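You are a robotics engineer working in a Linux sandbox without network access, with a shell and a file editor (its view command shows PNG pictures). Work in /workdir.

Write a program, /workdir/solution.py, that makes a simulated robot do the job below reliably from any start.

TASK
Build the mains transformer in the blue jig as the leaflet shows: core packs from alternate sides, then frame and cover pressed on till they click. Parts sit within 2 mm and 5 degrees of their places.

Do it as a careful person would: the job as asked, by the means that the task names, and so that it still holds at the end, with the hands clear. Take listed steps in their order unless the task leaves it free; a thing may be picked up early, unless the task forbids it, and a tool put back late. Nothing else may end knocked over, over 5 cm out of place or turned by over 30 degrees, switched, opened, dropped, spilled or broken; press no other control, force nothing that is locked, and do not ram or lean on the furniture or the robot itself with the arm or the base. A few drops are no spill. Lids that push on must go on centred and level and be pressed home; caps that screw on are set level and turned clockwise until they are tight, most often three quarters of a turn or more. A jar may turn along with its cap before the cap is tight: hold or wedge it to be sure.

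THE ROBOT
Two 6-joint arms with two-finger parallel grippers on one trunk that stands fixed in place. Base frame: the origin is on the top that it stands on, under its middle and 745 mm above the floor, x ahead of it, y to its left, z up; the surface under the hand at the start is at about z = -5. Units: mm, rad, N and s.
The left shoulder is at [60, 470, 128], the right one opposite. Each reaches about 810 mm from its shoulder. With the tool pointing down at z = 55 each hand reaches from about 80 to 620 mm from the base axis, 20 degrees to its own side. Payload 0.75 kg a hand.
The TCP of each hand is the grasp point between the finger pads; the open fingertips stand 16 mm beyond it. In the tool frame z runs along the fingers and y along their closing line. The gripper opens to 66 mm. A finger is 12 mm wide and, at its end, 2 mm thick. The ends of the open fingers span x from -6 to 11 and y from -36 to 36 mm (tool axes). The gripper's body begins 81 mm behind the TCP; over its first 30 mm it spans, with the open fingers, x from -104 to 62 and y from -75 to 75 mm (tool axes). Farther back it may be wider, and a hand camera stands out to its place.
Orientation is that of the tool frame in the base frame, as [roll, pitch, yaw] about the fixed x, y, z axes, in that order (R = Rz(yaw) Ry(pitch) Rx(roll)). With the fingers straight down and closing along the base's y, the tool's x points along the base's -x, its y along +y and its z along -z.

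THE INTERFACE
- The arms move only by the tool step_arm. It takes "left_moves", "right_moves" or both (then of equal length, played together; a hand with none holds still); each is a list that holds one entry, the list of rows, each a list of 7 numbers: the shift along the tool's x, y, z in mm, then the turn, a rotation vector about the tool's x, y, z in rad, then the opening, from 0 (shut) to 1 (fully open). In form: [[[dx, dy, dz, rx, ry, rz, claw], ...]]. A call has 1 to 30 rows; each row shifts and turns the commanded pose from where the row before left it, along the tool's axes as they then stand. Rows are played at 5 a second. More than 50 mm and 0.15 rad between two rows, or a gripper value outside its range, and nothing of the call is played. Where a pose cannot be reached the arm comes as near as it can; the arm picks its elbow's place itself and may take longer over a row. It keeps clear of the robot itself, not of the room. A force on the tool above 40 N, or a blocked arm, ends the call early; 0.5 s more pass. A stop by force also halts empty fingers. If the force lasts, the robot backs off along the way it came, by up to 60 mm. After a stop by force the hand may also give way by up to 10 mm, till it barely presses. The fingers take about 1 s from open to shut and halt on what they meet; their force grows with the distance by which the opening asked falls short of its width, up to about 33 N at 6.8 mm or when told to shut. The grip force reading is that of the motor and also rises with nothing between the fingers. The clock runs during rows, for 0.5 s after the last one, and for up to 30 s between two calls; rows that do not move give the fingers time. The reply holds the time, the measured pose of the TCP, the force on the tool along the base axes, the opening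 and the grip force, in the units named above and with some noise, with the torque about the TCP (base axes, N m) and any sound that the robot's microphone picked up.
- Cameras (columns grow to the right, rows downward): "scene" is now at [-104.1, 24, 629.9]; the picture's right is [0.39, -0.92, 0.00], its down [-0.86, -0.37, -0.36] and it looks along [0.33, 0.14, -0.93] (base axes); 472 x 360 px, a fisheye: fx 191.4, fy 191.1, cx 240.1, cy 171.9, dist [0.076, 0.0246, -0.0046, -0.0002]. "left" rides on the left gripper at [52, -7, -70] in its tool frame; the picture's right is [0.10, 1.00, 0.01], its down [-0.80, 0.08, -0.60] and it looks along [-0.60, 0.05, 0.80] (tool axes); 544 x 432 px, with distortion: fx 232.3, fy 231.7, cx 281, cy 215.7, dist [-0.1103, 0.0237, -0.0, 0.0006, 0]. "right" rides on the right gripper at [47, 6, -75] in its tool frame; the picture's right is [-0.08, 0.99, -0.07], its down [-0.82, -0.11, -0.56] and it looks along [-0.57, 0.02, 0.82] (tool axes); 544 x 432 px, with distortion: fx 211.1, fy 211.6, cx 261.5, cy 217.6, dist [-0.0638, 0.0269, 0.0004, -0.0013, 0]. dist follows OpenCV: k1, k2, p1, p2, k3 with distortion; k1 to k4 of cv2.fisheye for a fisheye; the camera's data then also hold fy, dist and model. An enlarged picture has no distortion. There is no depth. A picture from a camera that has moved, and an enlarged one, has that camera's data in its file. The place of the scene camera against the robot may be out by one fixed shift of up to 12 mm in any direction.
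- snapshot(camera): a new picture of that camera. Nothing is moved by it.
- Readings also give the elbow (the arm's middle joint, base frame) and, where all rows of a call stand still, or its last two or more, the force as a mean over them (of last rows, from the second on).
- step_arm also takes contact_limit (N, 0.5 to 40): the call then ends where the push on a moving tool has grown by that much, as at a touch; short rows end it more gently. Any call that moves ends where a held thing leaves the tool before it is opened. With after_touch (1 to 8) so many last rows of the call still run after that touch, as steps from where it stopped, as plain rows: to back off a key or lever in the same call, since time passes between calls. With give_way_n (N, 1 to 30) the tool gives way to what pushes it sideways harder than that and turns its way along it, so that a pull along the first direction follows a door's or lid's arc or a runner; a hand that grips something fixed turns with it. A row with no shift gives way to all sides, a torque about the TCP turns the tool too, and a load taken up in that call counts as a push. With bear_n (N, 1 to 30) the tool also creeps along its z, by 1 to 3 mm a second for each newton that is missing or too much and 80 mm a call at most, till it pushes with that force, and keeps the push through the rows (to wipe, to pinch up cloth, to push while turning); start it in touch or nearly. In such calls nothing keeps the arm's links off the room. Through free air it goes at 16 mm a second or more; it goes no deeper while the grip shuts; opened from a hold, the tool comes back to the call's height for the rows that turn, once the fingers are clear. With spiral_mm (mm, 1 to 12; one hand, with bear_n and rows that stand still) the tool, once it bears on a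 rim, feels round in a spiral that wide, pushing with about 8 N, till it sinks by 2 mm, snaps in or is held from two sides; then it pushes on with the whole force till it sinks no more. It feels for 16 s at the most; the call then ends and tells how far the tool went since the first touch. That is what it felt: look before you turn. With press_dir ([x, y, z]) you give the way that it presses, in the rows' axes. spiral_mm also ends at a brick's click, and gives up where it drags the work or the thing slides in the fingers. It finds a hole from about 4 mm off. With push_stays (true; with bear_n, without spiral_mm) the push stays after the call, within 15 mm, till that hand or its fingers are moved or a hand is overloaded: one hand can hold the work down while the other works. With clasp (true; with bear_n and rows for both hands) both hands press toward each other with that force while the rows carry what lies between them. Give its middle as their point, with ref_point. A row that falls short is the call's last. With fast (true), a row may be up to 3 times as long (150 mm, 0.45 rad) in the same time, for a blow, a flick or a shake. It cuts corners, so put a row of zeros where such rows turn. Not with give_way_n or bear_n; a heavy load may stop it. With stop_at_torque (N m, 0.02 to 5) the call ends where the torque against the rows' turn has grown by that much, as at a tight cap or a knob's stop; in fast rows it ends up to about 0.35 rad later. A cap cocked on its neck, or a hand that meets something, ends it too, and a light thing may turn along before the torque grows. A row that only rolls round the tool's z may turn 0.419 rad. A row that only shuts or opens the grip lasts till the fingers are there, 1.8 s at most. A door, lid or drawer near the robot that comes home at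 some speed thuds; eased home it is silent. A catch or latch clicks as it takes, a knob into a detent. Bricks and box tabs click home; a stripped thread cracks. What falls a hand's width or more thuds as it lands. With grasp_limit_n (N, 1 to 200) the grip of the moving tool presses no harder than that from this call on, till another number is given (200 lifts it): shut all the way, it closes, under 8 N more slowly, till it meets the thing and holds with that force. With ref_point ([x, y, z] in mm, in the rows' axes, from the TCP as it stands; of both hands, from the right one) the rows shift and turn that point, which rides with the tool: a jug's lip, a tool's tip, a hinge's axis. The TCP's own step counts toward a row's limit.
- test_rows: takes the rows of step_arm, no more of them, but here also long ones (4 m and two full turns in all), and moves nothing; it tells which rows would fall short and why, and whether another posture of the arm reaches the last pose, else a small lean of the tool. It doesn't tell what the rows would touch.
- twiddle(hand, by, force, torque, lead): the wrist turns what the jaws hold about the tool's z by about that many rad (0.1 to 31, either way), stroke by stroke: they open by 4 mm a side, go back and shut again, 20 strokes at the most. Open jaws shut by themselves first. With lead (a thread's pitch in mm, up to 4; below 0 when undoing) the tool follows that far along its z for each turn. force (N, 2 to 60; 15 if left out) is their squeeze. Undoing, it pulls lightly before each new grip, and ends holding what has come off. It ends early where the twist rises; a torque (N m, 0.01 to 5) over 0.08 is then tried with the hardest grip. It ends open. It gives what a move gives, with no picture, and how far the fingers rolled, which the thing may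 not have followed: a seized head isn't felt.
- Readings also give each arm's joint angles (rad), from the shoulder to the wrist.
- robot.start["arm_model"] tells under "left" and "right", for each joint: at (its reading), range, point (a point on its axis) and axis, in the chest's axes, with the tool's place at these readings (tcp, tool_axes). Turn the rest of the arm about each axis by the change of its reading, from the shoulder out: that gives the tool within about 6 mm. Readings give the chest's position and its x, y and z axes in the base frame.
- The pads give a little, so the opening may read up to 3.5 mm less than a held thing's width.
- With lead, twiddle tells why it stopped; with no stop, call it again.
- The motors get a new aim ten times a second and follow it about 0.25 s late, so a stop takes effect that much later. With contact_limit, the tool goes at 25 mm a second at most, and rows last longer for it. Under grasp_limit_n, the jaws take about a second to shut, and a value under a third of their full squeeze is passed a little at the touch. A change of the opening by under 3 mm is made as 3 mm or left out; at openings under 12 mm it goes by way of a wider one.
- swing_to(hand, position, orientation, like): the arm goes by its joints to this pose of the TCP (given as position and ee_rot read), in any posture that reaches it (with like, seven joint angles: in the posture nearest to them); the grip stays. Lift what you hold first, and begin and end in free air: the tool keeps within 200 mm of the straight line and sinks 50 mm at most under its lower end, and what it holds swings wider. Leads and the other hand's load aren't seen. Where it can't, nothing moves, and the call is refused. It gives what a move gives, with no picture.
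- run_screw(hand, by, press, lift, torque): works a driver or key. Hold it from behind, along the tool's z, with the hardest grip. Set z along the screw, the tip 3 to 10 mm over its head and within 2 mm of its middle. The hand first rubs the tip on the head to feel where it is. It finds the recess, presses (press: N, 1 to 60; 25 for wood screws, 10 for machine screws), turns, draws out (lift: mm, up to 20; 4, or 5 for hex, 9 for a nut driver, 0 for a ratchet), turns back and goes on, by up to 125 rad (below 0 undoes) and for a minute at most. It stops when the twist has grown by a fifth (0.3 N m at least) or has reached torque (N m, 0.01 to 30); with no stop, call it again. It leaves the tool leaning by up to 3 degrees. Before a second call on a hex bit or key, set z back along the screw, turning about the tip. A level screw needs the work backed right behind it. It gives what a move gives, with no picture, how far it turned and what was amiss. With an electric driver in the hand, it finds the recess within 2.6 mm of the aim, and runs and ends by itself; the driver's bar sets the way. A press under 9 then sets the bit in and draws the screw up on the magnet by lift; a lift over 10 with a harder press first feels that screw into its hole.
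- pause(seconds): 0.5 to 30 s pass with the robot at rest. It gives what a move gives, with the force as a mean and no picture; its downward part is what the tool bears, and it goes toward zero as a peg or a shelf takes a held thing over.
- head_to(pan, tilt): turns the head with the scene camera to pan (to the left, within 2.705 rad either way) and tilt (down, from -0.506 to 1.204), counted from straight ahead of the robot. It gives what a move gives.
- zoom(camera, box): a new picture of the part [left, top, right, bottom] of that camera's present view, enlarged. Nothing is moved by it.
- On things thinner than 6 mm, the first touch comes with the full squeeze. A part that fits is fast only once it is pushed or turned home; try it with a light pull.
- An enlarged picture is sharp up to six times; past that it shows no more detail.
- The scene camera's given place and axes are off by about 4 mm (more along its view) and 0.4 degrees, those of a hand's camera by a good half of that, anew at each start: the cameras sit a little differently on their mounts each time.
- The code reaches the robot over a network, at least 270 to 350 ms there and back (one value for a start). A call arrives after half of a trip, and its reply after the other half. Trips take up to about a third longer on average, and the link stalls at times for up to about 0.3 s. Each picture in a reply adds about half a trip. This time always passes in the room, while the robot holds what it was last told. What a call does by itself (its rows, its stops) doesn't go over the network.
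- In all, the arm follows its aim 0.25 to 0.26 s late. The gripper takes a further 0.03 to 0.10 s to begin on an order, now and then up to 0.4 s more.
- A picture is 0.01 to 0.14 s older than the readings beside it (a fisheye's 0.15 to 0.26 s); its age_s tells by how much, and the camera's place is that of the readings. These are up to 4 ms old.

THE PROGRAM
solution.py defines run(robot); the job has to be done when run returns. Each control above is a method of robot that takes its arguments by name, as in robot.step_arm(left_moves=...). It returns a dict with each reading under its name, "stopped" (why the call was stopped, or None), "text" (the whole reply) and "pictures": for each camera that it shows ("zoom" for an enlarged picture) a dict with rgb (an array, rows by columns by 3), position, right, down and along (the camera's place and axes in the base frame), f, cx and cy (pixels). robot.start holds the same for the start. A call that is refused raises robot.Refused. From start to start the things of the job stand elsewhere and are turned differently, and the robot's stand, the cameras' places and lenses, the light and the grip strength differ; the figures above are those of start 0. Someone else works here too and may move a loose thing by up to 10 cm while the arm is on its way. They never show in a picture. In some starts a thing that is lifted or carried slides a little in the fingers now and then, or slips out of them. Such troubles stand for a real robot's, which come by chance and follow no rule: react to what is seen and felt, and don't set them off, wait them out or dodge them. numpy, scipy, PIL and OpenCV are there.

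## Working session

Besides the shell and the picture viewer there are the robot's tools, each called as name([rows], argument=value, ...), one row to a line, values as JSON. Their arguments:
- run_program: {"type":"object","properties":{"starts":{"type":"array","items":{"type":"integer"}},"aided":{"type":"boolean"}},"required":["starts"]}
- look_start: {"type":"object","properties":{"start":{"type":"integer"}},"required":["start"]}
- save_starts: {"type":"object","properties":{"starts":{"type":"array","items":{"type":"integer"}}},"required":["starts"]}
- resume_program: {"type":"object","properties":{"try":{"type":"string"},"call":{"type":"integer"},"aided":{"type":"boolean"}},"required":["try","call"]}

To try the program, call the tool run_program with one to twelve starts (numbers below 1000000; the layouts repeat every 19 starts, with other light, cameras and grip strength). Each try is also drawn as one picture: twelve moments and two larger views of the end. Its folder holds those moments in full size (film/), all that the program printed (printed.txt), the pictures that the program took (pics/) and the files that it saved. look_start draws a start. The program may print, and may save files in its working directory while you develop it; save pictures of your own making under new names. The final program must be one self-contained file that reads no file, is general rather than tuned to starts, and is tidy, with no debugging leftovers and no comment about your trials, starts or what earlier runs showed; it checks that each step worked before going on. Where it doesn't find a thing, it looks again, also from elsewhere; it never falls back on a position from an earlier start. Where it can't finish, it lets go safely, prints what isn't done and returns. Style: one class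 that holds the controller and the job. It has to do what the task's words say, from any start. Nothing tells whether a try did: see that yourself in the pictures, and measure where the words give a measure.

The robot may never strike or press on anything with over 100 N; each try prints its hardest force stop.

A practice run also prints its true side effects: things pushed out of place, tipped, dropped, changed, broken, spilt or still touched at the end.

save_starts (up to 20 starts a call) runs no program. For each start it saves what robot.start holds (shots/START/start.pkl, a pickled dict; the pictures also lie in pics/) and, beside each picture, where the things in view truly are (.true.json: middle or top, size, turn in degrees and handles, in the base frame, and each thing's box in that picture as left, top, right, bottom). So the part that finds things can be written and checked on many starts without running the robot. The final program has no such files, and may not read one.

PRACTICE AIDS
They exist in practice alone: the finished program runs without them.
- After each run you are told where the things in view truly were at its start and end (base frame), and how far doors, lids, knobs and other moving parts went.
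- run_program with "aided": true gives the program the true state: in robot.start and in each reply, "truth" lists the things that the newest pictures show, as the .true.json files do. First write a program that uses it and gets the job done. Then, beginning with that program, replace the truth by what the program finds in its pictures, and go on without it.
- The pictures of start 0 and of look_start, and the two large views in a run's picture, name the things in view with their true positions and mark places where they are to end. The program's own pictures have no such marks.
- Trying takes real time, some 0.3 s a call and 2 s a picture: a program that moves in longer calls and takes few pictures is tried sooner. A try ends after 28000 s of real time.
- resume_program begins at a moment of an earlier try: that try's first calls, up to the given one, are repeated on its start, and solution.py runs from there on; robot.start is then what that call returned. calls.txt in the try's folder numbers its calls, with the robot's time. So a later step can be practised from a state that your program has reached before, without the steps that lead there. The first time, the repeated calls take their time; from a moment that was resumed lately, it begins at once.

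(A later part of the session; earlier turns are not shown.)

```bash
cd /workdir && wc -l src/* && cat src/a_geom.py src/b_shapes.py
```

```text
   92 src/a_geom.py
  236 src/b_shapes.py
  204 src/c_vision.py
   54 src/d_arm.py
  150 src/e_search.py
  240 src/f_motion.py
  259 src/g_look.py
  246 src/h_job.py
 1481 total
"""Builds an EI mains transformer in its jig with two soft-jointed arms.

The scene camera finds the things.  The hand cameras then measure, by fitting
solid models to edges, where a part lies, how it sits in the fingers and where
the jig is; every fine move closes the loop on these measurements.
Lengths are in mm, angles in rad, and poses are 4 x 4 matrices.
"""
import itertools
from collections import namedtuple
from types import SimpleNamespace

import cv2
import numpy as np
from scipy.spatial import ConvexHull
from scipy.spatial.transform import Rotation

HANDS = ("left", "right")
DEG = np.pi / 180

Shape = namedtuple("Shape", "name solids low high points tangents bulges patches hue halo")
Body = namedtuple("Body", "shape pose scale", defaults=[1.0])
View = namedtuple("View", "picture pose f size tone maps")
Fit = namedtuple("Fit", "body support information")
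Plan = namedtuple("Plan", "cost arm index part grip rest")


# ---------------------------------------------------------------- geometry

def frame(rot=None, at=None):
    pose = np.eye(4)
    if rot is not None:
        pose[:3, :3] = rot
    if at is not None:
        pose[:3, 3] = at
    return pose


def shift(x=0.0, y=0.0, z=0.0):
    return frame(at=(x, y, z))


def turn(x=0.0, y=0.0, z=0.0):
    """The pose that turns by a rotation vector."""
    return frame(cv2.Rodrigues(np.array([x, y, z], float))[0])


def inv(pose):
    return frame(pose[:3, :3].T, -pose[:3, :3].T @ pose[:3, 3])


def rotvec(pose):
    return Rotation.from_matrix(pose[:3, :3]).as_rotvec()


def apply(pose, points):
    return np.asarray(points, float) @ pose[:3, :3].T + pose[:3, 3]


def gap(a, b):
    """Shift and rotation vector that lead from pose a to b, in the outer axes."""
    return np.r_[b[:3, 3] - a[:3, 3], rotvec(b[:3, :3] @ a[:3, :3].T)]


def nudged(pose, step):
    """The pose after a shift and a turn about its own origin, in the outer axes."""
    return frame(turn(*step[3:6])[:3, :3] @ pose[:3, :3], pose[:3, 3] + step[:3])


def yaw_of(pose):
    return np.arctan2(pose[1, 0] - pose[0, 1], pose[0, 0] + pose[1, 1])


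def tilt_of(pose):
    return np.arccos(np.clip(pose[2, 2], -1, 1))


def flat(x, y, z, yaw):
    return shift(x, y, z) @ turn(z=yaw)


def norm(vector):
    return float(np.linalg.norm(vector))




def norms(vectors):
    return np.linalg.norm(vectors, axis=-1)


def between(a, b, share):
    return nudged(a, gap(a, b) * share)
# ------------------------------------------------------------------ shapes

def make_shape(name, solids, lines=None, spacing=1.5, patches=None, hue="grey", halo=0.4):
    """A shape: convex solids that block the view, and sample points along its edges.

    A line is given by its two ends; a rounded edge by the ends of its axis and
    the vector from there to its crest.  Patches are points that have its hue.
    """
    samples = []
    for line in lines or [solids[0][:2]]:
        a, b, bulge = np.array([*line, (0, 0, 0)][:3], float)
        count = max(1, int(round(norm(b - a) / spacing)) - 1)
        samples += [(a + (b - a) * (k + 1) / (count + 1), (b - a) / norm(b - a), bulge)
                    for k in range(count)]
    planes = [np.unique(ConvexHull(s).equations.round(6), axis=0) for s in solids]
    every = np.concatenate(solids)
    return Shape(name, planes, every.min(0), every.max(0), *np.swapaxes(samples, 0, 1),
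                 patches, hue, halo)


def block(xs, ys, zs):
    return np.array(list(itertools.product(xs, ys, zs)), float)


def both(half):
    return (-half, half)


def loop(points):
    return list(zip(points, points[1:] + points[:1]))


def ring(x, y, z):
    """The outline of a level rectangle with these half sides."""
    return loop([(-x, -y, z), (x, -y, z), (x, y, z), (-x, y, z)])


def posts(x, y, low, high):
    return [((a, b, low), (a, b, high)) for a in both(x) for b in both(y)]


def cage(x, y, low, high):
    return ring(x, y, low) + ring(x, y, high) + posts(x, y, low, high)


def pillow(x, y, low, high, radius):
    """The solid and the edges of a box with rounded edges."""
    centre = np.array([0, 0, (low + high) / 2])
    lines = [(a, b, radius * np.sign((np.add(a, b) / 2 - centre).round(6)) / np.sqrt(2))
             for a, b in cage(x - radius, y - radius, low + radius, high - radius)]
    cut = 0.3 * radius
    return block(both(x - cut), both(y - cut), (low + cut, high - cut)), lines


def disc(x, y, z, radius):
    return np.array([apply(flat(x, y, z, k * 30 * DEG), (radius, 0, 0)) for k in range(12)])


def jig_shape():
    """Origin: the middle of the pocket, level with the deck; x runs along the deck."""
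    x, y, pocket_x, pocket_y = 75, 22.9, 13.75, 18.05
    plate, lines = pillow(94.9, 44.85, -DECK, 8 - DECK, 2)
    solids = [plate, block(both(x), both(y), (-DECK, -POCKET))]
    solids += [block((s * pocket_x, s * x), both(y), (-POCKET - 1, 0)) for s in both(1)]
    solids += [block(both(x), (s * pocket_y, s * y), (-POCKET - 1, 0)) for s in both(1)]
    lines += cage(x, y, 8 - DECK, 0) + cage(pocket_x, pocket_y, -POCKET, 0)
    for bolt in block(both(85), both(35), [10 - DECK]):
        lines += loop([bolt + apply(turn(z=k * 60 * DEG), (0, 4.2, 0)) for k in range(6)])
    return make_shape("jig", solids, lines, 2.0)


def coil_shape():
    """Origin: the middle of its foot; the tunnel runs along x."""
    x, y, top, flange, winding = 13.1, 17.35, 49.85, 1.5, 16.7
    wide, floor, roof = 9.6, 7.35, 41.8
    terminals, lines = pillow(11.7, 13.15, 49.15, 53.35, 0.8)
    solids = [terminals]
    for xs, half, zs in (((-x, flange - x), y, (0, top)), ((x - flange, x), y, (0, top)),
                         (both(x), winding - 0.2, (3, top - 3))):
        solids += [block(xs, (s * wide, s * half), zs) for s in both(1)]
        solids += [block(xs, both(half), z) for z in ((zs[0], floor), (roof, zs[1]))]
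    for end in both(x):
        lines += loop([(end, -y, 0), (end, y, 0), (end, y, top), (end, -y, top)])
        lines += loop([(end, -wide, floor), (end, wide, floor),
                       (end, wide, roof), (end, -wide, roof)])
    lines += posts(x - flange, y, 0, top) + posts(8.15, winding, 7, 42)
    tape = np.r_[block((-5, 0, 5), both(winding), (15, 25, 35, 42)),
                 block((-5, 0, 5), both(15), [48])]
    return make_shape("coil", solids, lines, patches=tape, hue="yellow")


def e_shape():
    """Origin: the middle of its underside; the legs point along x."""
    solids = [block((-18, -9), both(27), (0, LAYER))]
    solids += [block(both(18), ys, (0, LAYER)) for ys in ((-27, -18), (-9, 9), (18, 27))]
    plan = [(-18, -27), (18, -27), (18, -18), (-9, -18), (-9, -9), (18, -9)]
    plan += [(a, -b) for a, b in plan[::-1]]
    lines = [line for z in (0, LAYER) for line in loop([(a, b, z) for a, b in plan])]
    lines += [((a, b, 0), (a, b, LAYER)) for a, b in plan]
    face = np.r_[block((-13.5, -4, 5, 14), (-22.5, -4, 4, 22.5), (0, LAYER)),
                 block([-13.5], both(13.5), (0, LAYER))]
    return make_shape("E pack", solids, lines, patches=face)


def i_shape():
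    """Origin: the middle of its underside; it runs along y."""
    return make_shape("I pack", [block(both(4.5), both(27), (0, LAYER))], cage(4.5, 27, 0, LAYER),
                 patches=block(both(1.5), np.linspace(-23, 23, 9), [LAYER]))


def frame_shape():
    """Origin: the middle of its foot; the two legs stand on either side along x."""
    x, y, top, wall, window_x, window_y, toe, knee = 25, 27, 35.3, 1.5, 14, 18.3, 26.3, 4
    solids, lines = [], ring(x, y, top) + ring(window_x, window_y, top)
    for s in both(1):
        leg = (s * (x - wall), s * x)
        solids += [block(leg, both(y), (knee, top)),
                   np.r_[block(leg, both(y), [knee]), block([s * toe], both(y), [0])],
                   block((s * window_x, s * x), both(y), (top - wall, top)),
                   block(both(x), (s * window_y, s * y), (top - wall, top))]
        lines += [((s * toe, -y, 0), (s * toe, y, 0)),
                  ((wall - x, s * y, top - wall), (x - wall, s * y, top - wall))]
    lines += posts(x, y, knee, top) + posts(x - wall, y, knee, top - wall)
    face = np.r_[block(both(19.5), (-22, -8, 8, 22), [top]), block(both(6), both(22.5), [top])]
    return make_shape("frame", solids, lines, patches=face)


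def cover_shape():
    """Origin: the middle of its rim."""
    solid, lines = pillow(14.65, 16.65, 0, 15.1, 1.25)
    return make_shape("cover", [solid], lines, 1.0, hue="orange",
                 patches=block((-11, 0, 11), (-13, 0, 13), (0, 15.1)))


def fingers_shape(opening):
    """Both fingers in the tool frame."""
    def section(side, up):
        inner, outer = opening / 2 - 0.06 + 0.096 * up, opening / 2 + 1.4 + 0.405 * up
        front, back, z = 8.6 + 0.213 * up, -1.48 - 0.351 * up, TIP[2] - up
        return [(back, side * inner, z), (front, side * inner, z),
                (front, side * outer, z), (back, side * outer, z)]
    solids, lines = [], []
    for side in both(1):
        end, root = section(side, 0), section(side, 30)
        solids.append(np.array(end + section(side, 70)))
        lines += [end[0:2], end[1:3], (end[0], root[0]), (end[2], root[2])]
    return make_shape("fingers", solids, lines, 1.0, halo=0.8)


DECK, POCKET, LAYER, REST = 29.7, 8.3, 8.0, 13.5
TIP = np.array([3.55, 0, 15.7])
JIG, COIL, E_PACK, I_PACK = jig_shape(), coil_shape(), e_shape(), i_shape()
FRAME, COVER = frame_shape(), cover_shape()
BOARD = turn(x=60 * DEG)
LEAFLET = make_shape("leaflet", [np.r_[apply(BOARD, block(both(222), (-3, 320), [0])),
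                                       block(both(222), [200], [0])]])
POLE = Body(make_shape("pole", [np.r_[disc(0, 0, -10, 56), disc(0, 0, 38, 54), disc(0, 0, 100, 31)],
                                np.r_[disc(0, 0, 100, 24), disc(-160, 0, 600, 28)]]), frame())
STAND = make_shape("arm stand", [block((-215, 125), both(115), (-140, -118)),
                                 np.r_[disc(0, 0, -128, 75), disc(0, 0, 60, 75)]])


def placed(body, pose):
    return body._replace(pose=pose)


def moved(body, by):
    return body._replace(pose=by @ body.pose)


def corners(body):
    return apply(body.pose, block(*zip(body.shape.low, body.shape.high)) * body.scale)


def middle(body):
    return apply(body.pose, (body.shape.low + body.shape.high) / 2 * body.scale)


def spun(body, angle):
    """The body, turned about the vertical through its middle."""
    return moved(body, flat(*middle(body), angle) @ frame(at=-middle(body)))


def up_of(body):
    """The axis of the body, with its sign, that points most nearly upward."""
    row = body.pose[2, :3]
    return np.sign(row) * (np.abs(row) == np.abs(row).max())


def levelled(body):
    """The body, turned about its middle until it lies level on its nearest face."""
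    axis = np.cross(body.pose[:3, :3] @ up_of(body), (0, 0, 1))
    by = turn(*axis / np.sinc(np.arcsin(norm(axis)) / np.pi))
    return moved(body, frame(at=middle(body)) @ by @ frame(at=-middle(body)))


def clearance(body, points):
    """How far each point lies outside the body, at least."""
    local = apply(inv(body.pose), points)
    return np.min([(local @ planes[:, :3].T + planes[:, 3] * body.scale).max(-1)
                   for planes in body.shape.solids], 0)


def overlap(a, b, margin=0.0):
    """Whether the outlines of two bodies on the table come within a margin of each other."""
    boxes = []
    for body in (a, b):
        centre, size, angle = cv2.minAreaRect(corners(body)[:, :2].astype(np.float32))
        boxes.append((centre, tuple(np.maximum(np.add(size, margin), 1)), angle))
    return cv2.rotatedRectangleIntersection(*boxes)[0] != cv2.INTERSECT_NONE


def hides(body, eye, points, grow=-0.05):
    """Which points the body, grown by a margin, hides from the eye."""
    back = inv(body.pose)
    eye = apply(back, eye) / body.scale
    rays = apply(back, points) / body.scale - eye
    hidden = np.zeros(len(rays), bool)
    for planes in body.shape.solids:
        rate = planes[:, :3] @ rays.T
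        rate[np.abs(rate) < 1e-9] = 1e-9
        when = (grow - planes[:, 3] - planes[:, :3] @ eye)[:, None] / rate
        hidden |= np.where(rate < 0, when, 0).max(0) < np.where(rate > 0, when, 1).min(0)
    return hidden


def edges(body, eye):
    """Points and tangents of the body's edges as seen from the eye, and which of them exist."""
    points = apply(body.pose, body.shape.points * body.scale)
    tangents = body.shape.tangents @ body.pose[:3, :3].T
    bulges = body.shape.bulges @ body.pose[:3, :3].T * body.scale
    aside = np.cross(points - eye, tangents)
    aside /= norms(aside)[:, None] + 1e-9
    radius, lean = norms(bulges), (aside * bulges).sum(1)
    return (points + aside * (np.sign(lean) * radius)[:, None], tangents,
            np.abs(lean) >= 0.707 * radius)
```

```bash
cd /workdir && cat src/c_vision.py src/d_arm.py
```

```text
# ------------------------------------------------------------------ vision

BINS = 12


def project(picture, points):
    """Pixels of points given in the camera's own frame, with its distortion."""
    x, y, z = np.moveaxis(np.asarray(points, float), -1, 0)
    k = picture.get("dist")
    if picture.get("model") == "fisheye":
        radius = np.hypot(x, y) + 1e-9
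        angle = np.arctan2(radius, z)
        gain = angle * np.polyval([*k[::-1], 1], angle ** 2) / radius
    else:
        gain = 1 / np.maximum(z, 1.0)
        if k is not None:
            square = np.minimum((x * x + y * y) * gain ** 2, 4)
            gain = gain * (1 + k[0] * square + k[1] * square ** 2)
    return np.stack([picture["f"] * gain * x + picture["cx"],
                     picture.get("fy", picture["f"]) * gain * y + picture["cy"]], -1)


def camera_pose(picture):
    u, _, v = np.linalg.svd(np.array([picture[k] for k in ("right", "down", "along")]).T)
    return frame(u @ v, picture["position"])


def make_view(picture, pose):
    """A picture without distortion, and the pose of its camera."""
    tone = np.log(picture["rgb"].astype(np.float32) + 25)
    grey = tone.mean(2, keepdims=True)
    return View(picture, pose, picture["f"], np.array(tone.shape[1::-1]),
                cv2.GaussianBlur(grey + 1.6 * (tone - grey), (0, 0), 0.8), {})


def pixels(view, points):
    return project(view.picture, apply(inv(view.pose), points))


def depth(view, points):
    return (points - view.pose[:3, 3]) @ view.pose[:3, 2]


def density(view, body):
    """Pixels to a mm at the body."""
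    return view.f / max(depth(view, middle(body)), 40)


def inside(view, uv, border=3):
    return ((uv > border) & (uv < view.size - 1 - border)).all(-1)


def colours(view, points):
    uv = pixels(view, points)
    uv = np.round(uv[inside(view, uv, 0)]).astype(int)
    return view.picture["rgb"][uv[:, 1], uv[:, 0]].astype(float)


def across(view, points, tangents):
    """Pixels, unit normals in the picture, and pixels to a mm along each edge."""
    uv = pixels(view, points)
    along = pixels(view, points + 0.1 * tangents) - uv
    length = norms(along) + 1e-9
    return uv, along[:, ::-1] * [-1, 1] / length[:, None], 10 * length


def outline(view, body, others=(), clip=True, apart=0.0):
    """Points and tangents of the body's edges that the camera can see past the others.

    Creases that run within apart (pixels) of a contour are left out.
    """
    eye = view.pose[:3, 3]
    points, tangents, keep = edges(body, eye)
    sight = (points - eye) / norms(points - eye)[:, None]
    keep &= (depth(view, points) > 15) & (inside(view, pixels(view, points)) | (not clip))
    keep &= np.abs((sight * tangents).sum(1)) < 0.97
    for other, grow in [(body, -0.05)] + [(b, b.shape.halo) for b in others]:
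        keep[keep] = ~hides(other, eye, points[keep], grow)
    points, tangents, sight = points[keep], tangents[keep], sight[keep]
    if not (apart and len(points)):
        return points, tangents
    crease = hides(body, eye, points + 0.8 * sight, -0.02)
    uv, normals, stretch = across(view, points, tangents)
    to = uv[~crease] - uv[crease][:, None]
    normal = normals[crease][:, None]
    beside = ((np.abs((normals[~crease] * normal).sum(2)) > 0.95)
              & (np.abs((to * normal).sum(2)) < apart)
              & (np.abs((to[..., ::-1] * normal) @ [1, -1]) < 1.5 * stretch[crease, None] + 1))
    crease[crease] = beside.any(1)
    return points[~crease], tangents[~crease]


def crossings(view, uv, normals, stretch, reach):
    """Offsets (pixels) and strengths (0 to 1) of the picture's edges along each normal."""
    steps = np.arange(-reach - 2, reach + 3, dtype=np.float32)
    along = normals[:, ::-1] * [1, -1] * np.clip(0.45 * stretch, 0.8, 3.5)[:, None]
    profile = 0
    for tap in range(-2, 3):
        grid = (uv + tap * along)[:, None] + steps[:, None] * normals[:, None]
        profile = profile + cv2.remap(view.tone, grid.astype(np.float32), None,
                                      cv2.INTER_LINEAR, borderMode=cv2.BORDER_REPLICATE)
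    slope = norms(profile[:, 2:] - profile[:, :-2]) / 10
    base = cv2.morphologyEx(slope, cv2.MORPH_OPEN, np.ones((1, 9), np.uint8))[:, 1:-1]
    before, here, after = slope[:, :-2], slope[:, 1:-1], slope[:, 2:]
    peak = (here > before) & (here >= after)
    rise = (here - 0.7 * base) ** 2
    offsets = peak * 0.5 * (after - before) / (np.abs(2 * here - before - after) + 1e-9)
    return steps[2:-2] + offsets, peak * rise / (rise + 0.012 ** 2)


def edge_maps(view, shrink):
    """For each direction, how strongly an edge of it passes each coarse pixel."""
    if shrink not in view.maps:
        tone = cv2.GaussianBlur(view.tone, (0, 0), 1.0 if shrink > 2 else 0.6)
        gx, gy = cv2.Sobel(tone, cv2.CV_32F, 1, 0) / 8, cv2.Sobel(tone, cv2.CV_32F, 0, 1) / 8
        xx, yy, xy = (gx * gx).sum(2), (gy * gy).sum(2), (gx * gy).sum(2)
        slope, angle = np.sqrt(xx + yy), 0.5 * np.arctan2(2 * xy, xx - yy)
        rows, cols = np.indices(slope.shape, np.float32)
        near, far = [[cv2.remap(slope, cols + d * np.cos(angle), rows + d * np.sin(angle),
                                cv2.INTER_LINEAR, borderMode=cv2.BORDER_REPLICATE)
                      for d in both(step)] for step in (1.6, 4.0)]
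        rise = np.maximum(slope - np.minimum(*far), 0) ** 2
        strength = (slope >= np.maximum(*near)) * rise / (rise + 0.008 ** 2)
        width, height = view.size // shrink
        maps = []
        for way in np.arange(BINS, dtype=np.float32) * np.float32(np.pi / BINS):
            thin = strength * np.exp(9 * (np.cos(2 * (angle - way)) - 1))
            thick = cv2.dilate(thin, np.ones((shrink | 1, shrink | 1), np.uint8))
            small = cv2.resize(thick[:height * shrink, :width * shrink], (width, height),
                               interpolation=cv2.INTER_AREA)
            maps.append(cv2.GaussianBlur(small, (0, 0), 0.7))
        view.maps[shrink] = np.array(maps)
    return view.maps[shrink]


def sweep(view, guesses, others, reach, keep=3, cell=1.0, apart=3.0, least=0.0):
    """Slides each guess across the picture by up to reach (mm); gives the best bodies."""
    fine = density(view, guesses[0])
    shrink = int(np.clip(round(fine * cell), 1, 8))
    span = int(np.ceil(reach * fine / shrink))
    maps = np.pad(edge_maps(view, shrink), ((0, 0), (2 * span, 2 * span), (2 * span, 2 * span)))
    found = []
    for body in guesses:
        points, tangents = outline(view, body, others, clip=False)
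        if len(points) < 8:
            continue
        pick = slice(None, None, max(1, len(points) // 120))
        uv, normals, _ = across(view, points[pick], tangents[pick])
        ways = np.round(np.arctan2(normals[:, 1], normals[:, 0]) * BINS / np.pi).astype(int) % BINS
        total = np.zeros((2 * span + 1, 2 * span + 1), np.float32)
        for (col, row), way in zip(np.floor((uv + 0.5) / shrink).astype(int) + span, ways):
            if 0 <= col < maps.shape[2] - 2 * span and 0 <= row < maps.shape[1] - 2 * span:
                total += maps[way, row:row + 2 * span + 1, col:col + 2 * span + 1]
        stride = view.pose[:3, :2] * shrink * depth(view, points).mean() / view.f
        for _ in range(2):
            row, col = np.unravel_index(total.argmax(), total.shape)
            found.append((total[row, col] / len(uv),
                          moved(body, frame(at=stride @ [col - span, row - span]))))
            total[max(row - 2, 0):row + 3, max(col - 2, 0):col + 3] = 0
    best = []
    for score, body in sorted(found, key=lambda item: -item[0]):
        if len(best) == keep or score < least:
            break
        if all(np.abs(corners(body) - corners(b)).max() > apart for b in best):
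            best.append(body)
    return best


def spread(place, height, tilt, yaw, scale=1e-5):
    """The covariance of a pose (three shifts, three turns) and of its scale."""
    return np.diag(np.square([place, place, height, tilt, tilt, yaw, scale]))


def fit(view, body, others, doubt, prior=None, reach=2.0):
    """Fits a body to the edges in a view; doubt is the covariance of the prior pose."""
    prior = body if prior is None else placed(body, prior)
    stiffness = np.linalg.inv(doubt)
    for wide, narrow in ((reach, reach / 2), (reach / 2, reach / 5), (reach / 5, 0)):
        points, tangents = outline(view, body, others, apart=2.5 + 1.5 * wide * density(view, body))
        if len(points) < 8:
            return Fit(body, 0.0, stiffness)
        uv, normals, stretch = across(view, points, tangents)
        local = apply(inv(view.pose), points)
        fine = view.f / local[:, 2]
        slant = -(normals * local[:, :2]).sum(1) / local[:, 2]
        pull = (np.c_[normals, slant] * fine[:, None]) @ view.pose[:3, :3].T
        lever = points - body.pose[:3, 3]
        rates = np.c_[pull, np.cross(lever, pull), (lever * pull).sum(1)]
        offsets, strengths = crossings(view, uv, normals, stretch,
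                                       int(np.clip(2.2 * wide * np.median(fine), 6, 60)))
        share = np.clip(stretch / fine, 0.2, 1)
        strayed = np.r_[gap(prior.pose, body.pose), np.log(body.scale / prior.scale)]
        step = np.zeros(7)
        for blur in np.linspace(wide, narrow, 8):
            sigma = np.hypot(0.7, (0.6 * blur + 0.12) * fine)
            miss = offsets - (rates @ step)[:, None]
            likely = strengths * np.exp(-0.5 * (miss / sigma[:, None]) ** 2)
            mass = likely.sum(1)
            weight = share * mass / (mass + 0.25) / sigma ** 2
            information = (rates.T * weight) @ rates
            drive = rates.T @ (weight * (likely * miss).sum(1) / (mass + 1e-9))
            step += np.linalg.solve(information + stiffness, drive - stiffness @ (strayed + step))
        body = Body(body.shape, nudged(body.pose, step), body.scale * np.exp(step[6]))
    return Fit(body, np.average(likely.max(1), weights=share), information)
# --------------------------------------------------------------- kinematics

UPPER_ARM, FOREARM, HAND = np.array([59.55, 0, 300.0]), 300.0, 199.8
JOINT_LOW = np.array([-2.9, -1.7, 0.55, -2.9, 0.15, -2.9])
JOINT_HIGH = np.array([2.9, 1.1, 2.98, 2.9, 2.07, 2.9])
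PARKED = np.array([0, -0.3, 1.6, 0, 1.84, 0])
STIFFNESS = np.array([32, 60, 170, 20, 65, 10]) * 1e3
STICTION = np.array([6.5, 11, 7, 5, 4, 9]) * 1e-3
SLIDING = np.array([6, 8, 6, 3, 1, 4]) * 1e-3
DOWN = turn(y=np.pi)

# Spheres (link, x, y, z, radius) that cover the arm; link 6 is the tool.
SPHERES = np.array(
    [(1, 0, 0, z, 48) for z in (100, 160, 220, 280)]
    + [(2, 0, 0, z, 45) for z in (0, 60, 120, 180, 240, 300)]
    + [(6, x, 0, z, 30) for x in (-76, -38, 0, 34) for z in (-109, -140)]
    + [(6, 0, y, -100, 22) for y in (-55, -30, 30, 55)]
    + [(6, 0, side * y, z, 17) for side in both(1) for y, z in ((42, -30), (50, -60))])


def links(shoulder, q):
    """Poses of the six links, each at its joint, and of the tool."""
    steps = (flat(*shoulder, q[0]), turn(y=q[1]), frame(at=UPPER_ARM) @ turn(y=q[2]),
             turn(z=q[3]), shift(z=FOREARM) @ turn(y=q[4]), turn(z=q[5]), shift(z=HAND))
    return np.array(list(itertools.accumulate(steps, np.matmul)))


def forward(shoulder, q):
    return links(shoulder, q)[-1]


def jacobian(shoulder, q, point=None):
    """How a point that rides with the tool shifts and turns with each joint."""
    poses = links(shoulder, q)
    axes = poses[range(6), :3, (2, 1, 1, 2, 1, 2)]
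    point = poses[6, :3, 3] if point is None else point
    return np.c_[np.cross(axes, point - poses[:6, :3, 3]), axes].T


def inverse(shoulder, tool):
    """Joint angles with the elbow up; the arm is stretched where it is too short."""
    x, y, z = tool[:3, 3] - HAND * tool[:3, 2] - shoulder
    upper, far = norm(UPPER_ARM), norm((x, y, z))
    cosine = np.clip((far ** 2 - upper ** 2 - FOREARM ** 2) / (2 * upper * FOREARM), -1, 1)
    bend, kink = np.arccos(cosine), np.arctan2(UPPER_ARM[0], UPPER_ARM[2])
    lift = np.arctan2(FOREARM * np.sin(bend), upper + FOREARM * cosine)
    q = [np.arctan2(y, x), np.arctan2(np.hypot(x, y), z) - lift - kink, bend + kink]
    w = (turn(z=q[0]) @ turn(y=q[1] + q[2]))[:3, :3].T @ tool[:3, :3]
    return np.array(q + [np.arctan2(w[1, 2], w[0, 2]), np.arccos(np.clip(w[2, 2], -1, 1)),
                         np.arctan2(w[2, 1], -w[2, 0])])


def within_range(q):
    return bool(((q > JOINT_LOW) & (q < JOINT_HIGH)).all())
```

```bash
cd /workdir && cat src/e_search.py src/f_motion.py
```

```text
# ------------------------------------------------------------------ search

def table_plan(picture, xs, ys, height):
    """The points of a level grid, and the logarithm of the picture's colour at each."""
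    grid = block(xs, ys, [height])
    uv = project(picture, apply(inv(camera_pose(picture)), grid)).reshape(len(xs), -1, 2)
    rgb = cv2.remap(picture["rgb"], uv.astype(np.float32), None, cv2.INTER_LINEAR)
    return grid, np.log(rgb + 12.0)


def blue_slabs(picture, white, height, count=4):
    """Poses of the blue patches that come nearest to the jig in size."""
    line = np.arange(-700, 700, 5.0)
    grid, tone = table_plan(picture, line, line, height)
    red, green, blue = np.moveaxis(tone - white, 2, 0)
    blue = np.clip(np.minimum(blue - red, 2.5 * (blue - green)) * 6 - 0.9, 0, 1).astype(np.float32)
    blue[hides(POLE, picture["position"], grid).reshape(blue.shape)] = 0
    around, yaws = block(*[np.arange(-26, 27) * 5] * 2, [0]), np.arange(0, 180, 4) * DEG
    scores = []
    for yaw in yaws:
        out = (np.abs(apply(turn(z=-yaw), around)[:, :2]) - JIG.high[:2]).max(1).reshape(53, 53)
        inner, outer = out < 0, (out > 0) & (out < 25)
        scores.append(cv2.filter2D(blue, -1, inner / inner.sum() - outer / outer.sum()).ravel())
    best, which, slabs = np.max(scores, 0), np.argmax(scores, 0), []
    for _ in range(count):
        k = best.argmax()
        slabs.append(flat(*grid[k], yaws[which[k]]))
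        best[norms(grid - grid[k]) < 100] = -1
    return slabs


def match_leaflet(picture, table, towards):
    """How well the leaflet's print matches where it does best, facing a point, and its body."""
    spots = block(np.linspace(-208, 208, 27), np.linspace(6, 308, 21), [0])
    ink = np.zeros(len(spots))
    for x0, x1, y0, y1, dark in ((20, 175, 10, 80, 1), (78, 118, 22, 68, 0.4),
                                 (-178, -50, 15, 52, 1), (-210, -120, 217, 248, 1),
                                 (-212, 105, 286, 308, 0.4), (-105, 205, 200, 223, 0.4),
                                 (-208, 100, 103, 128, 0.4), (-135, -100, 52, 85, 0.6)):
        ink[((spots > (x0, y0, -1)) & (spots < (x1, y1, 1))).all(1)] = dark
    spots, back = apply(BOARD, spots), inv(camera_pose(picture)) @ shift(z=table)
    grey = -np.sqrt(picture["rgb"][..., :2].mean(2, dtype=np.float32))

    def match(places, yaw, scale, blurred, pick):
        local = (apply(back @ turn(z=yaw), spots[pick] * scale)
                 + (places @ back[:3, :2].T)[:, None])
        seen = cv2.remap(blurred, project(picture, local).astype(np.float32), None,
                         cv2.INTER_LINEAR)
        seen, want = seen - seen.mean(1, keepdims=True), ink[pick] - ink[pick].mean()
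        scores = seen @ want / (norm(want) * np.sqrt((seen ** 2 + 0.5).sum(1)))
        return scores.max(), *places[scores.argmax()], yaw, scale

    places = block(np.arange(-500, 700, 20), np.arange(-700, 700, 20), [0])[:, :2]
    facing = np.asarray(towards[:2]) - places
    coarse, fine = (cv2.GaussianBlur(grey, (0, 0), blur) for blur in (2.5, 1.2))
    found = []
    for yaw in np.arange(0, 360, 6) * DEG:
        faces = facing @ (np.sin(yaw), -np.cos(yaw)) > 0.3 * norms(facing)
        found.append(match(places[faces], yaw, 1.0, coarse, slice(None, None, 4)))
    found = sorted(found)[-6:]
    for step in (6, 4, 2):
        near = block(*[np.arange(-3, 4) * step] * 2, [0])[:, :2]
        found = [max(match(near + (x, y), yaw + k * step * DEG / 3, scale + m * step / 150,
                           fine, slice(None)) for k in range(-2, 3) for m in (-1, 0, 1))
                 for _, x, y, yaw, scale in found]
    score, x, y, yaw, scale = max(found)
    return score, Body(LEAFLET, flat(x, y, table, yaw), scale)


def hues(rgb, white):
    """For each hue that the parts have, which of the colours are of it."""
    tone = np.log(rgb + 12) - white
    warm, red = tone[:, 0] - tone[:, 2], tone[:, 0] - tone[:, 1]
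    return {"yellow": (warm > 0.3) & (red < 0.4 * warm),
            "orange": (warm > 0.5) & (red > 0.3 * warm),
            "grey": (np.abs(warm) < 0.3) & (np.abs(red) < 0.2) & (tone.mean(1) > -1.7)}


def hue_share(view, body, others, white):
    """The share of the body's visible patches that have its colour."""
    if body.shape.patches is None:
        return 1.0
    points = apply(body.pose, body.shape.patches * body.scale)
    for other in (body, *others):
        points = points[~hides(other, view.pose[:3, 3], points, -0.3)]
    rgb = colours(view, points)
    if len(rgb) < 2:
        return 0.7
    light = np.log(rgb + 12).mean(1)
    even = (np.abs(light - np.median(light)) < 0.2) | (body.shape.hue != "grey")
    return np.mean(hues(rgb, white)[body.shape.hue] & even)


def likeness(view, body, others, white):
    """How much the picture shows this body: its edges of every direction, and its colour."""
    points, tangents = outline(view, body, others, apart=2.5)
    if len(points) < 25:
        return 0.0
    offsets, strengths = crossings(view, *across(view, points, tangents), 6)
    width = np.hypot(0.9, 0.3 * density(view, body))
    hits = (strengths * np.exp(-0.5 * (offsets / width) ** 2)).max(1)
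    along = np.abs(tangents @ body.pose[:3, :3]) > 0.9
    level = [hits[along[:, k]].mean() for k in range(3)
             if abs(body.pose[2, k]) < 0.7 and along[:, k].sum() > 3]
    return (hits.mean() + min(level, default=0)) / 2 * (
        0.3 + 0.7 * hue_share(view, body, others, white))


def grounded(view, body, height):
    """The body, slid along the line of sight until its lowest point is at this height."""
    sight = middle(body) - view.pose[:3, 3]
    return moved(body, frame(at=sight * (height - corners(body)[:, 2].min()) / sight[2]))


def search(view, body, reach, others, white, keep=2, spin=np.pi):
    """Looks for a body at its height, within reach of where it is given.

    It may be turned about the vertical by up to spin.  Gives (likeness, body) pairs.
    """
    height = corners(body)[:, 2].min()
    if body.shape is not E_PACK and abs(body.pose[2, 2]) > 0.9:
        spin = min(spin, np.pi / 2)
    found = []
    for rough in sweep(view, [spun(body, a) for a in np.arange(-spin, spin, 7.5 * DEG)], others,
                       reach, keep, 1.7, apart=12, least=0.18):
        rough = grounded(view, rough, height)
        for guess in sweep(view, [spun(rough, k * 2.5 * DEG) for k in range(-2, 3)], others,
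                           5, 1, 0.8):
            seen = fit(view, grounded(view, guess, height), others, spread(10, 3, 0.01, 0.1),
                       reach=max(1.5, 2 / density(view, guess))).body
            shown = len(outline(view, seen, others)[0]) / (
                len(outline(view, seen, clip=False)[0]) + 1)
            found.append((likeness(view, seen, others, white) * min(1, 0.3 + shown),
                          grounded(view, seen, height)))
    return found


def table_colour(rgb):
    """The logarithm of the table's colour in a picture that shows much of it."""
    rgb = rgb[::4, ::4].reshape(-1, 3).astype(float)
    order = np.argsort(rgb.min(1))
    return np.log(np.median(rgb[order[len(order) * 6 // 10:len(order) * 9 // 10]], 0) + 12)


def resting_poses(shape, scale):
    """The ways in which a shape can lie on a level top, the upright one first."""
    turns = [frame(), turn(x=np.pi / 2), turn(y=np.pi / 2), turn(x=np.pi)]
    count = {"E pack": 1, "I pack": 1, "coil": 3}.get(shape.name, 4)
    bodies = [Body(shape, pose, scale) for pose in turns[:count]]
    return [shift(*-middle(b)[:2], -corners(b)[:, 2].min()) @ b.pose for b in bodies]
# -------------------------------------------------------------- controller

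# What the filter estimates.  For each arm: six joint offsets, four terms of sag, a fixed and
# a wandering error of the tool.  Then the things' scale, the jig and the part in view.
ARM_DOUBT = np.r_[[0.03] * 6, [0.006] * 4, [0.8] * 3, [0.005] * 3, [0.35] * 3, [0.002] * 3]
SCALE_SLOT, JIG_SLOTS, PART_SLOTS = 44, np.arange(45, 49), np.arange(49, 53)
FULL_OPENING = 66.0

# The leaflet's steps: each part and its place on the jig, whose x runs from left to right.
STEPS = [Body(COIL, shift(z=-POCKET)),
         *[Body(shape, turn(z=np.pi * (k + side)) @ shift(x, 0, k * LAYER))
           for k in range(4) for shape, side, x in ((E_PACK, 0, -4.5), (I_PACK, 1, -18))],
         Body(FRAME, shift(z=-1.5)), Body(COVER, shift(z=41.5))]

# From where each part goes home, in its own frame.
ENTRY = {"coil": (0, 0, POCKET + 3), "E pack": (-30, 0, 2.5), "I pack": (-1, 0, LAYER + 3),
         "frame": (0, 0, 37), "cover": (0, 0, 10)}

# How the fingers take each upright part: (yaw, cost) of the hand, and (x, z, cost) of their tips.
GRIPS = {"coil": ([(90, 0), (-90, 0), (0, 0.5), (180, 0.5)], [(0, 41, 0)]),
         "E pack": ([(0, 0), (180, 2)], [(-1.5, 2, 0), (-10, 2, 0.5), (7, 2, 0.5)]),
         "I pack": ([(0, 0), (180, 2)], [(-2.5, 2, 0)]),
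         "frame": ([(90, 0), (-90, 0)], [(0, 26, 0)]),
         "cover": ([(0, 0), (180, 0), (90, 0), (-90, 0)], [(0, 5, 0)])}
WIDTHS = {"coil": (26.2, 33.4, 56), "E pack": (36, 54, 8), "I pack": (9, 54, 8),
          "frame": (50, 54, 35.3), "cover": (29.3, 33.3, 15.1)}
PITCHES = (0, -0.2, 0.2, -0.38, 0.38)
HOVER = 60


class TransformerBuilder:
    """Moves the arms, keeps track of the things, and does the leaflet's steps."""

    def __init__(self, robot):
        self.robot, self.reading = robot, dict(robot.start)
        self.arms = []
        for k, hand in enumerate(HANDS):
            self.arm = SimpleNamespace(
                hand=hand, claw=1.0, errors=np.zeros(22), slots=np.arange(22) + 22 * k,
                shoulder=np.add(robot.start["arm_model"][hand]["point"][1],
                                robot.start["chest position"]),
                lens=robot.start["pictures"][hand], mount_fix=frame(), white=None,
                bias=np.array([0, 4, -8, 2, 2, 1]) * 1e-3, refused=[])
            self.arm.command = self.arm.looked_from = self.read()
            self.arm.mount = inv(self.read()) @ camera_pose(self.arm.lens)
            self.arms.append(self.arm)
        self.doubt = np.diag(np.r_[ARM_DOUBT, ARM_DOUBT, 0.015, [10, 10, 7, 0.02] * 2] ** 2)
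        self.fixtures = [POLE] + [Body(STAND, frame(at=arm.shoulder)) for arm in self.arms]
        self.jig = self.leaflet = self.held = None
        self.scale, self.scene_fix = 1.0, frame()
        self.loose, self.built, self.free_spots = [], [], []

    # ---- where the tool is

    def read(self):
        """The tool's pose by the motors."""
        angles = self.reading[self.arm.hand + "_ee_rot"]
        return frame(Rotation.from_euler("xyz", angles).as_matrix(),
                     self.reading[self.arm.hand + "_position"])

    def opening(self):
        return self.reading[self.arm.hand + "_opening"]

    def joints(self):
        return inverse(self.arm.shoulder, self.read())

    def sag(self, q):
        """The joints' errors for each of the ten terms that model them."""
        return np.c_[np.eye(6), np.diag(jacobian(self.arm.shoulder, q)[2] / 300)[:, 1:5]]

    def true_links(self, q):
        errors = self.arm.errors
        poses = links(self.arm.shoulder, q + self.sag(q) @ errors[:10])
        poses[6] = poses[6] @ nudged(frame(), errors[10:16] + errors[16:])
        return poses

    def tool(self):
        """The tool's true pose, as far as the cameras have shown it."""
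        return self.true_links(self.joints())[6]

    def joints_for(self, tool):
        """What the joints read when the tool truly is at this pose."""
        errors = self.arm.errors
        q = inverse(self.arm.shoulder, tool @ inv(nudged(frame(), errors[10:16] + errors[16:])))
        return q - self.sag(q - errors[:6]) @ errors[:10]

    # ---- moving

    def note(self, reply):
        self.reading.update(reply)
        return reply

    def rows(self, path):
        """The rows that lead the command through these joint angles, and where it ends."""
        pose, rows = self.arm.command, []
        for q in path:
            goal = forward(self.arm.shoulder, q)
            way = gap(pose, goal)
            for left in range(int(max(norm(way[:3]) / 45, norm(way[3:]) / 0.14)) + 1, 0, -1):
                step = inv(pose) @ between(pose, goal, 1 / left)
                step = np.r_[step[:3, 3].round(1), (rotvec(step) / DEG).round(2) * DEG]
                rows.append([*step.tolist(), self.arm.claw])
                pose = pose @ nudged(frame(), step)
        return rows, pose

    def send(self, rows, **options):
        """Plays rows.  A stop or a row that falls short is a mishap."""
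        for first in range(0, len(rows), 30):
            moves = {self.arm.hand + "_moves": [rows[first:first + 30]]}
            reply = self.note(self.robot.step_arm(**moves, **options))
            if reply["stopped"] or "out of reach" in reply["text"]:
                self.arm.command = self.read()
                raise RuntimeError(reply["stopped"] or "a pose was out of reach")

    def play(self, path, **options):
        rows, self.arm.command = self.rows([q + self.arm.bias for q in path])
        self.send(rows, **options)

    def set_claw(self, opening):
        self.arm.claw = float(np.clip(opening / FULL_OPENING, 0, 1))
        self.send([[0.0] * 6 + [self.arm.claw]] * 2)

    def glide(self, goal, pace=3.0):
        """Moves the tool straight; each joint's command leads by what its friction takes."""
        start = self.tool()
        way = gap(start, goal)
        count = int(max(norm(way[:3]), 150 * norm(way[3:])) / pace) + 2
        path = np.array([self.joints_for(between(start, goal, k / count)) for k in range(count + 1)])
        lead = SLIDING * np.clip(np.diff(path, axis=0) * count / 0.002, -1, 1)
        self.play([*(path[1:] + lead), path[-1] + lead[-1], path[-1]])
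        DBG.move(self, 'glide', path[-1], path[0])  # dbg

    def shake_to(self, q, strength=1.4, count=10):
        """Comes to rest at these joint angles by a dying shake, which undoes the friction."""
        self.play([q + STICTION * strength * (1 - 0.75 * k / count) * (-1) ** k
                   for k in range(count)] + [q])
        DBG.move(self, 'shake', q, q)  # dbg
        self.arm.bias += 0.5 * np.clip(q - self.joints(), -0.03, 0.03)

    def miss(self, goal):
        """How far the fingertips are from where the goal has them, along its axes."""
        return apply(inv(goal) @ self.tool(), TIP) - TIP

    def settle(self, goal, slack=0.7, tries=6):
        """Brings the tool to a pose in free air, as exactly as the joints allow."""
        if norm(self.miss(goal)) > 4:
            self.glide(goal)
        for _ in range(tries):
            self.shake_to(self.joints_for(goal))
            if (np.abs(self.miss(goal)) < slack).all():
                break

    def rise(self, by):
        self.glide(shift(z=by) @ self.tool(), 5.0)

    # ---- finding a way

    def table(self):
        return self.jig.pose[2, 3] - DECK * self.scale if self.jig else 0.0

    def assembly(self):
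        return [Body(b.shape, self.jig.pose @ b.pose, self.scale) for b in self.built]

    def things(self):
        return [self.jig, *self.assembly(), *self.loose] if self.jig else []

    def room(self, path, tips=True):
        """The least room that the arm has along these joint angles.

        The robot keeps its arm off the pole by the readings, so these count there, too.
        """
        spheres = SPHERES
        if tips:
            ends = [block((-4, 10), both(self.opening() / 2 + 3), [TIP[2]])]
            if self.held:
                ends.append(apply(self.held.pose, self.scale * block(
                    *np.linspace(self.held.shape.low, self.held.shape.high, 3).T)))
            spheres = np.r_[spheres, [(6, *point, 4) for point in np.concatenate(ends)]]
        poses = np.array([(self.true_links(q), links(self.arm.shoulder, q)) for q in path])
        on = poses[:, :, spheres[:, 0].astype(int)].swapaxes(0, 1)
        true, read = np.einsum("kpsij,sj->kpsi", on[..., :3, :3], spheres[:, 1:4]) + on[..., :3, 3]
        least = np.minimum(true[..., 2] - self.table(), clearance(POLE, read) + 3)
        for body in self.fixtures + self.things():
            own = (spheres[:, 0] == 1) * (body.shape is STAND)
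            least = np.minimum(least, clearance(body, true) + 1000 * own)
        return (least - spheres[:, 4]).min()

    def can_be_at(self, tool, margin=6.0):
        q = self.joints_for(tool)
        return (within_range(q) and self.room([q], tips=False) > margin
                and all(np.abs(q - bad).max() > 0.05 for bad in self.arm.refused))

    def route(self, goal):
        """Joint angles at the corners of a free way to the goal, as low and short as may be."""
        start = self.joints()
        margin = min(12.0, self.room([start]) - 1, self.room([goal]) - 1)
        ends = [self.true_links(q)[6] for q in (start, goal)]

        def via(pose, height, radius):
            out = pose[:2, 3] - self.arm.shoulder[:2]
            place = self.arm.shoulder[:2] + out * min(1, radius / norm(out))
            return self.joints_for(frame(pose[:3, :3], (*place, max(height, pose[2, 3]))))

        low, top = sorted(pose[2, 3] for pose in ends)
        detours = itertools.product((low, top, top + 30, top + 70, top + 130, 330, 380),
                                    (900, 480, 400, 320, 240, 170))
        for height, radius in sorted(detours, key=lambda d: d[0] - 0.3 * min(d[1], 550)):
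            for lift in (height, min(height, top + 30), low):
                way = [start, via(ends[0], lift, 900), via(ends[0], height, radius),
                       via(ends[1], height, radius), via(ends[1], lift, 900), goal]
                if (all(within_range(q) or norm(q - start) < 1e-3 for q in way)
                        and self.room(self.along(way, 20)) > margin):
                    return way
        self.arm.refused.append(goal)
        raise RuntimeError("there is no free way for the arm")

    def along(self, way, stride):
        """Joint angles along a way, about a stride (mm) apart."""
        path = []
        for a, b in zip(way, way[1:]):
            speed = np.max([np.abs(jacobian(self.arm.shoulder, q) @ (b - a)) for q in (a, b)], 0)
            count = int(np.ceil(max(norm(speed[:3]), 200 * norm(speed[3:])) / stride - 0.02))
            path += [a + (b - a) * (k + 1) / count for k in range(count)]
        return path or [way[-1]]

    def travel(self, goal):
        """Goes through free air to a tool pose, or to joint angles."""
        goal = self.joints_for(goal) if goal.ndim == 2 else goal
        self.play(self.along(self.route(goal), 20 if self.held else 27) + [goal])

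    def use(self, arm):
        """Makes this arm the working one; the other gets out of its way."""
        if arm is not self.arm:
            self.park()
            self.arm = arm

    def park(self):
        if np.abs(self.joints() - PARKED).max() > 0.1:
            self.travel(PARKED)
```

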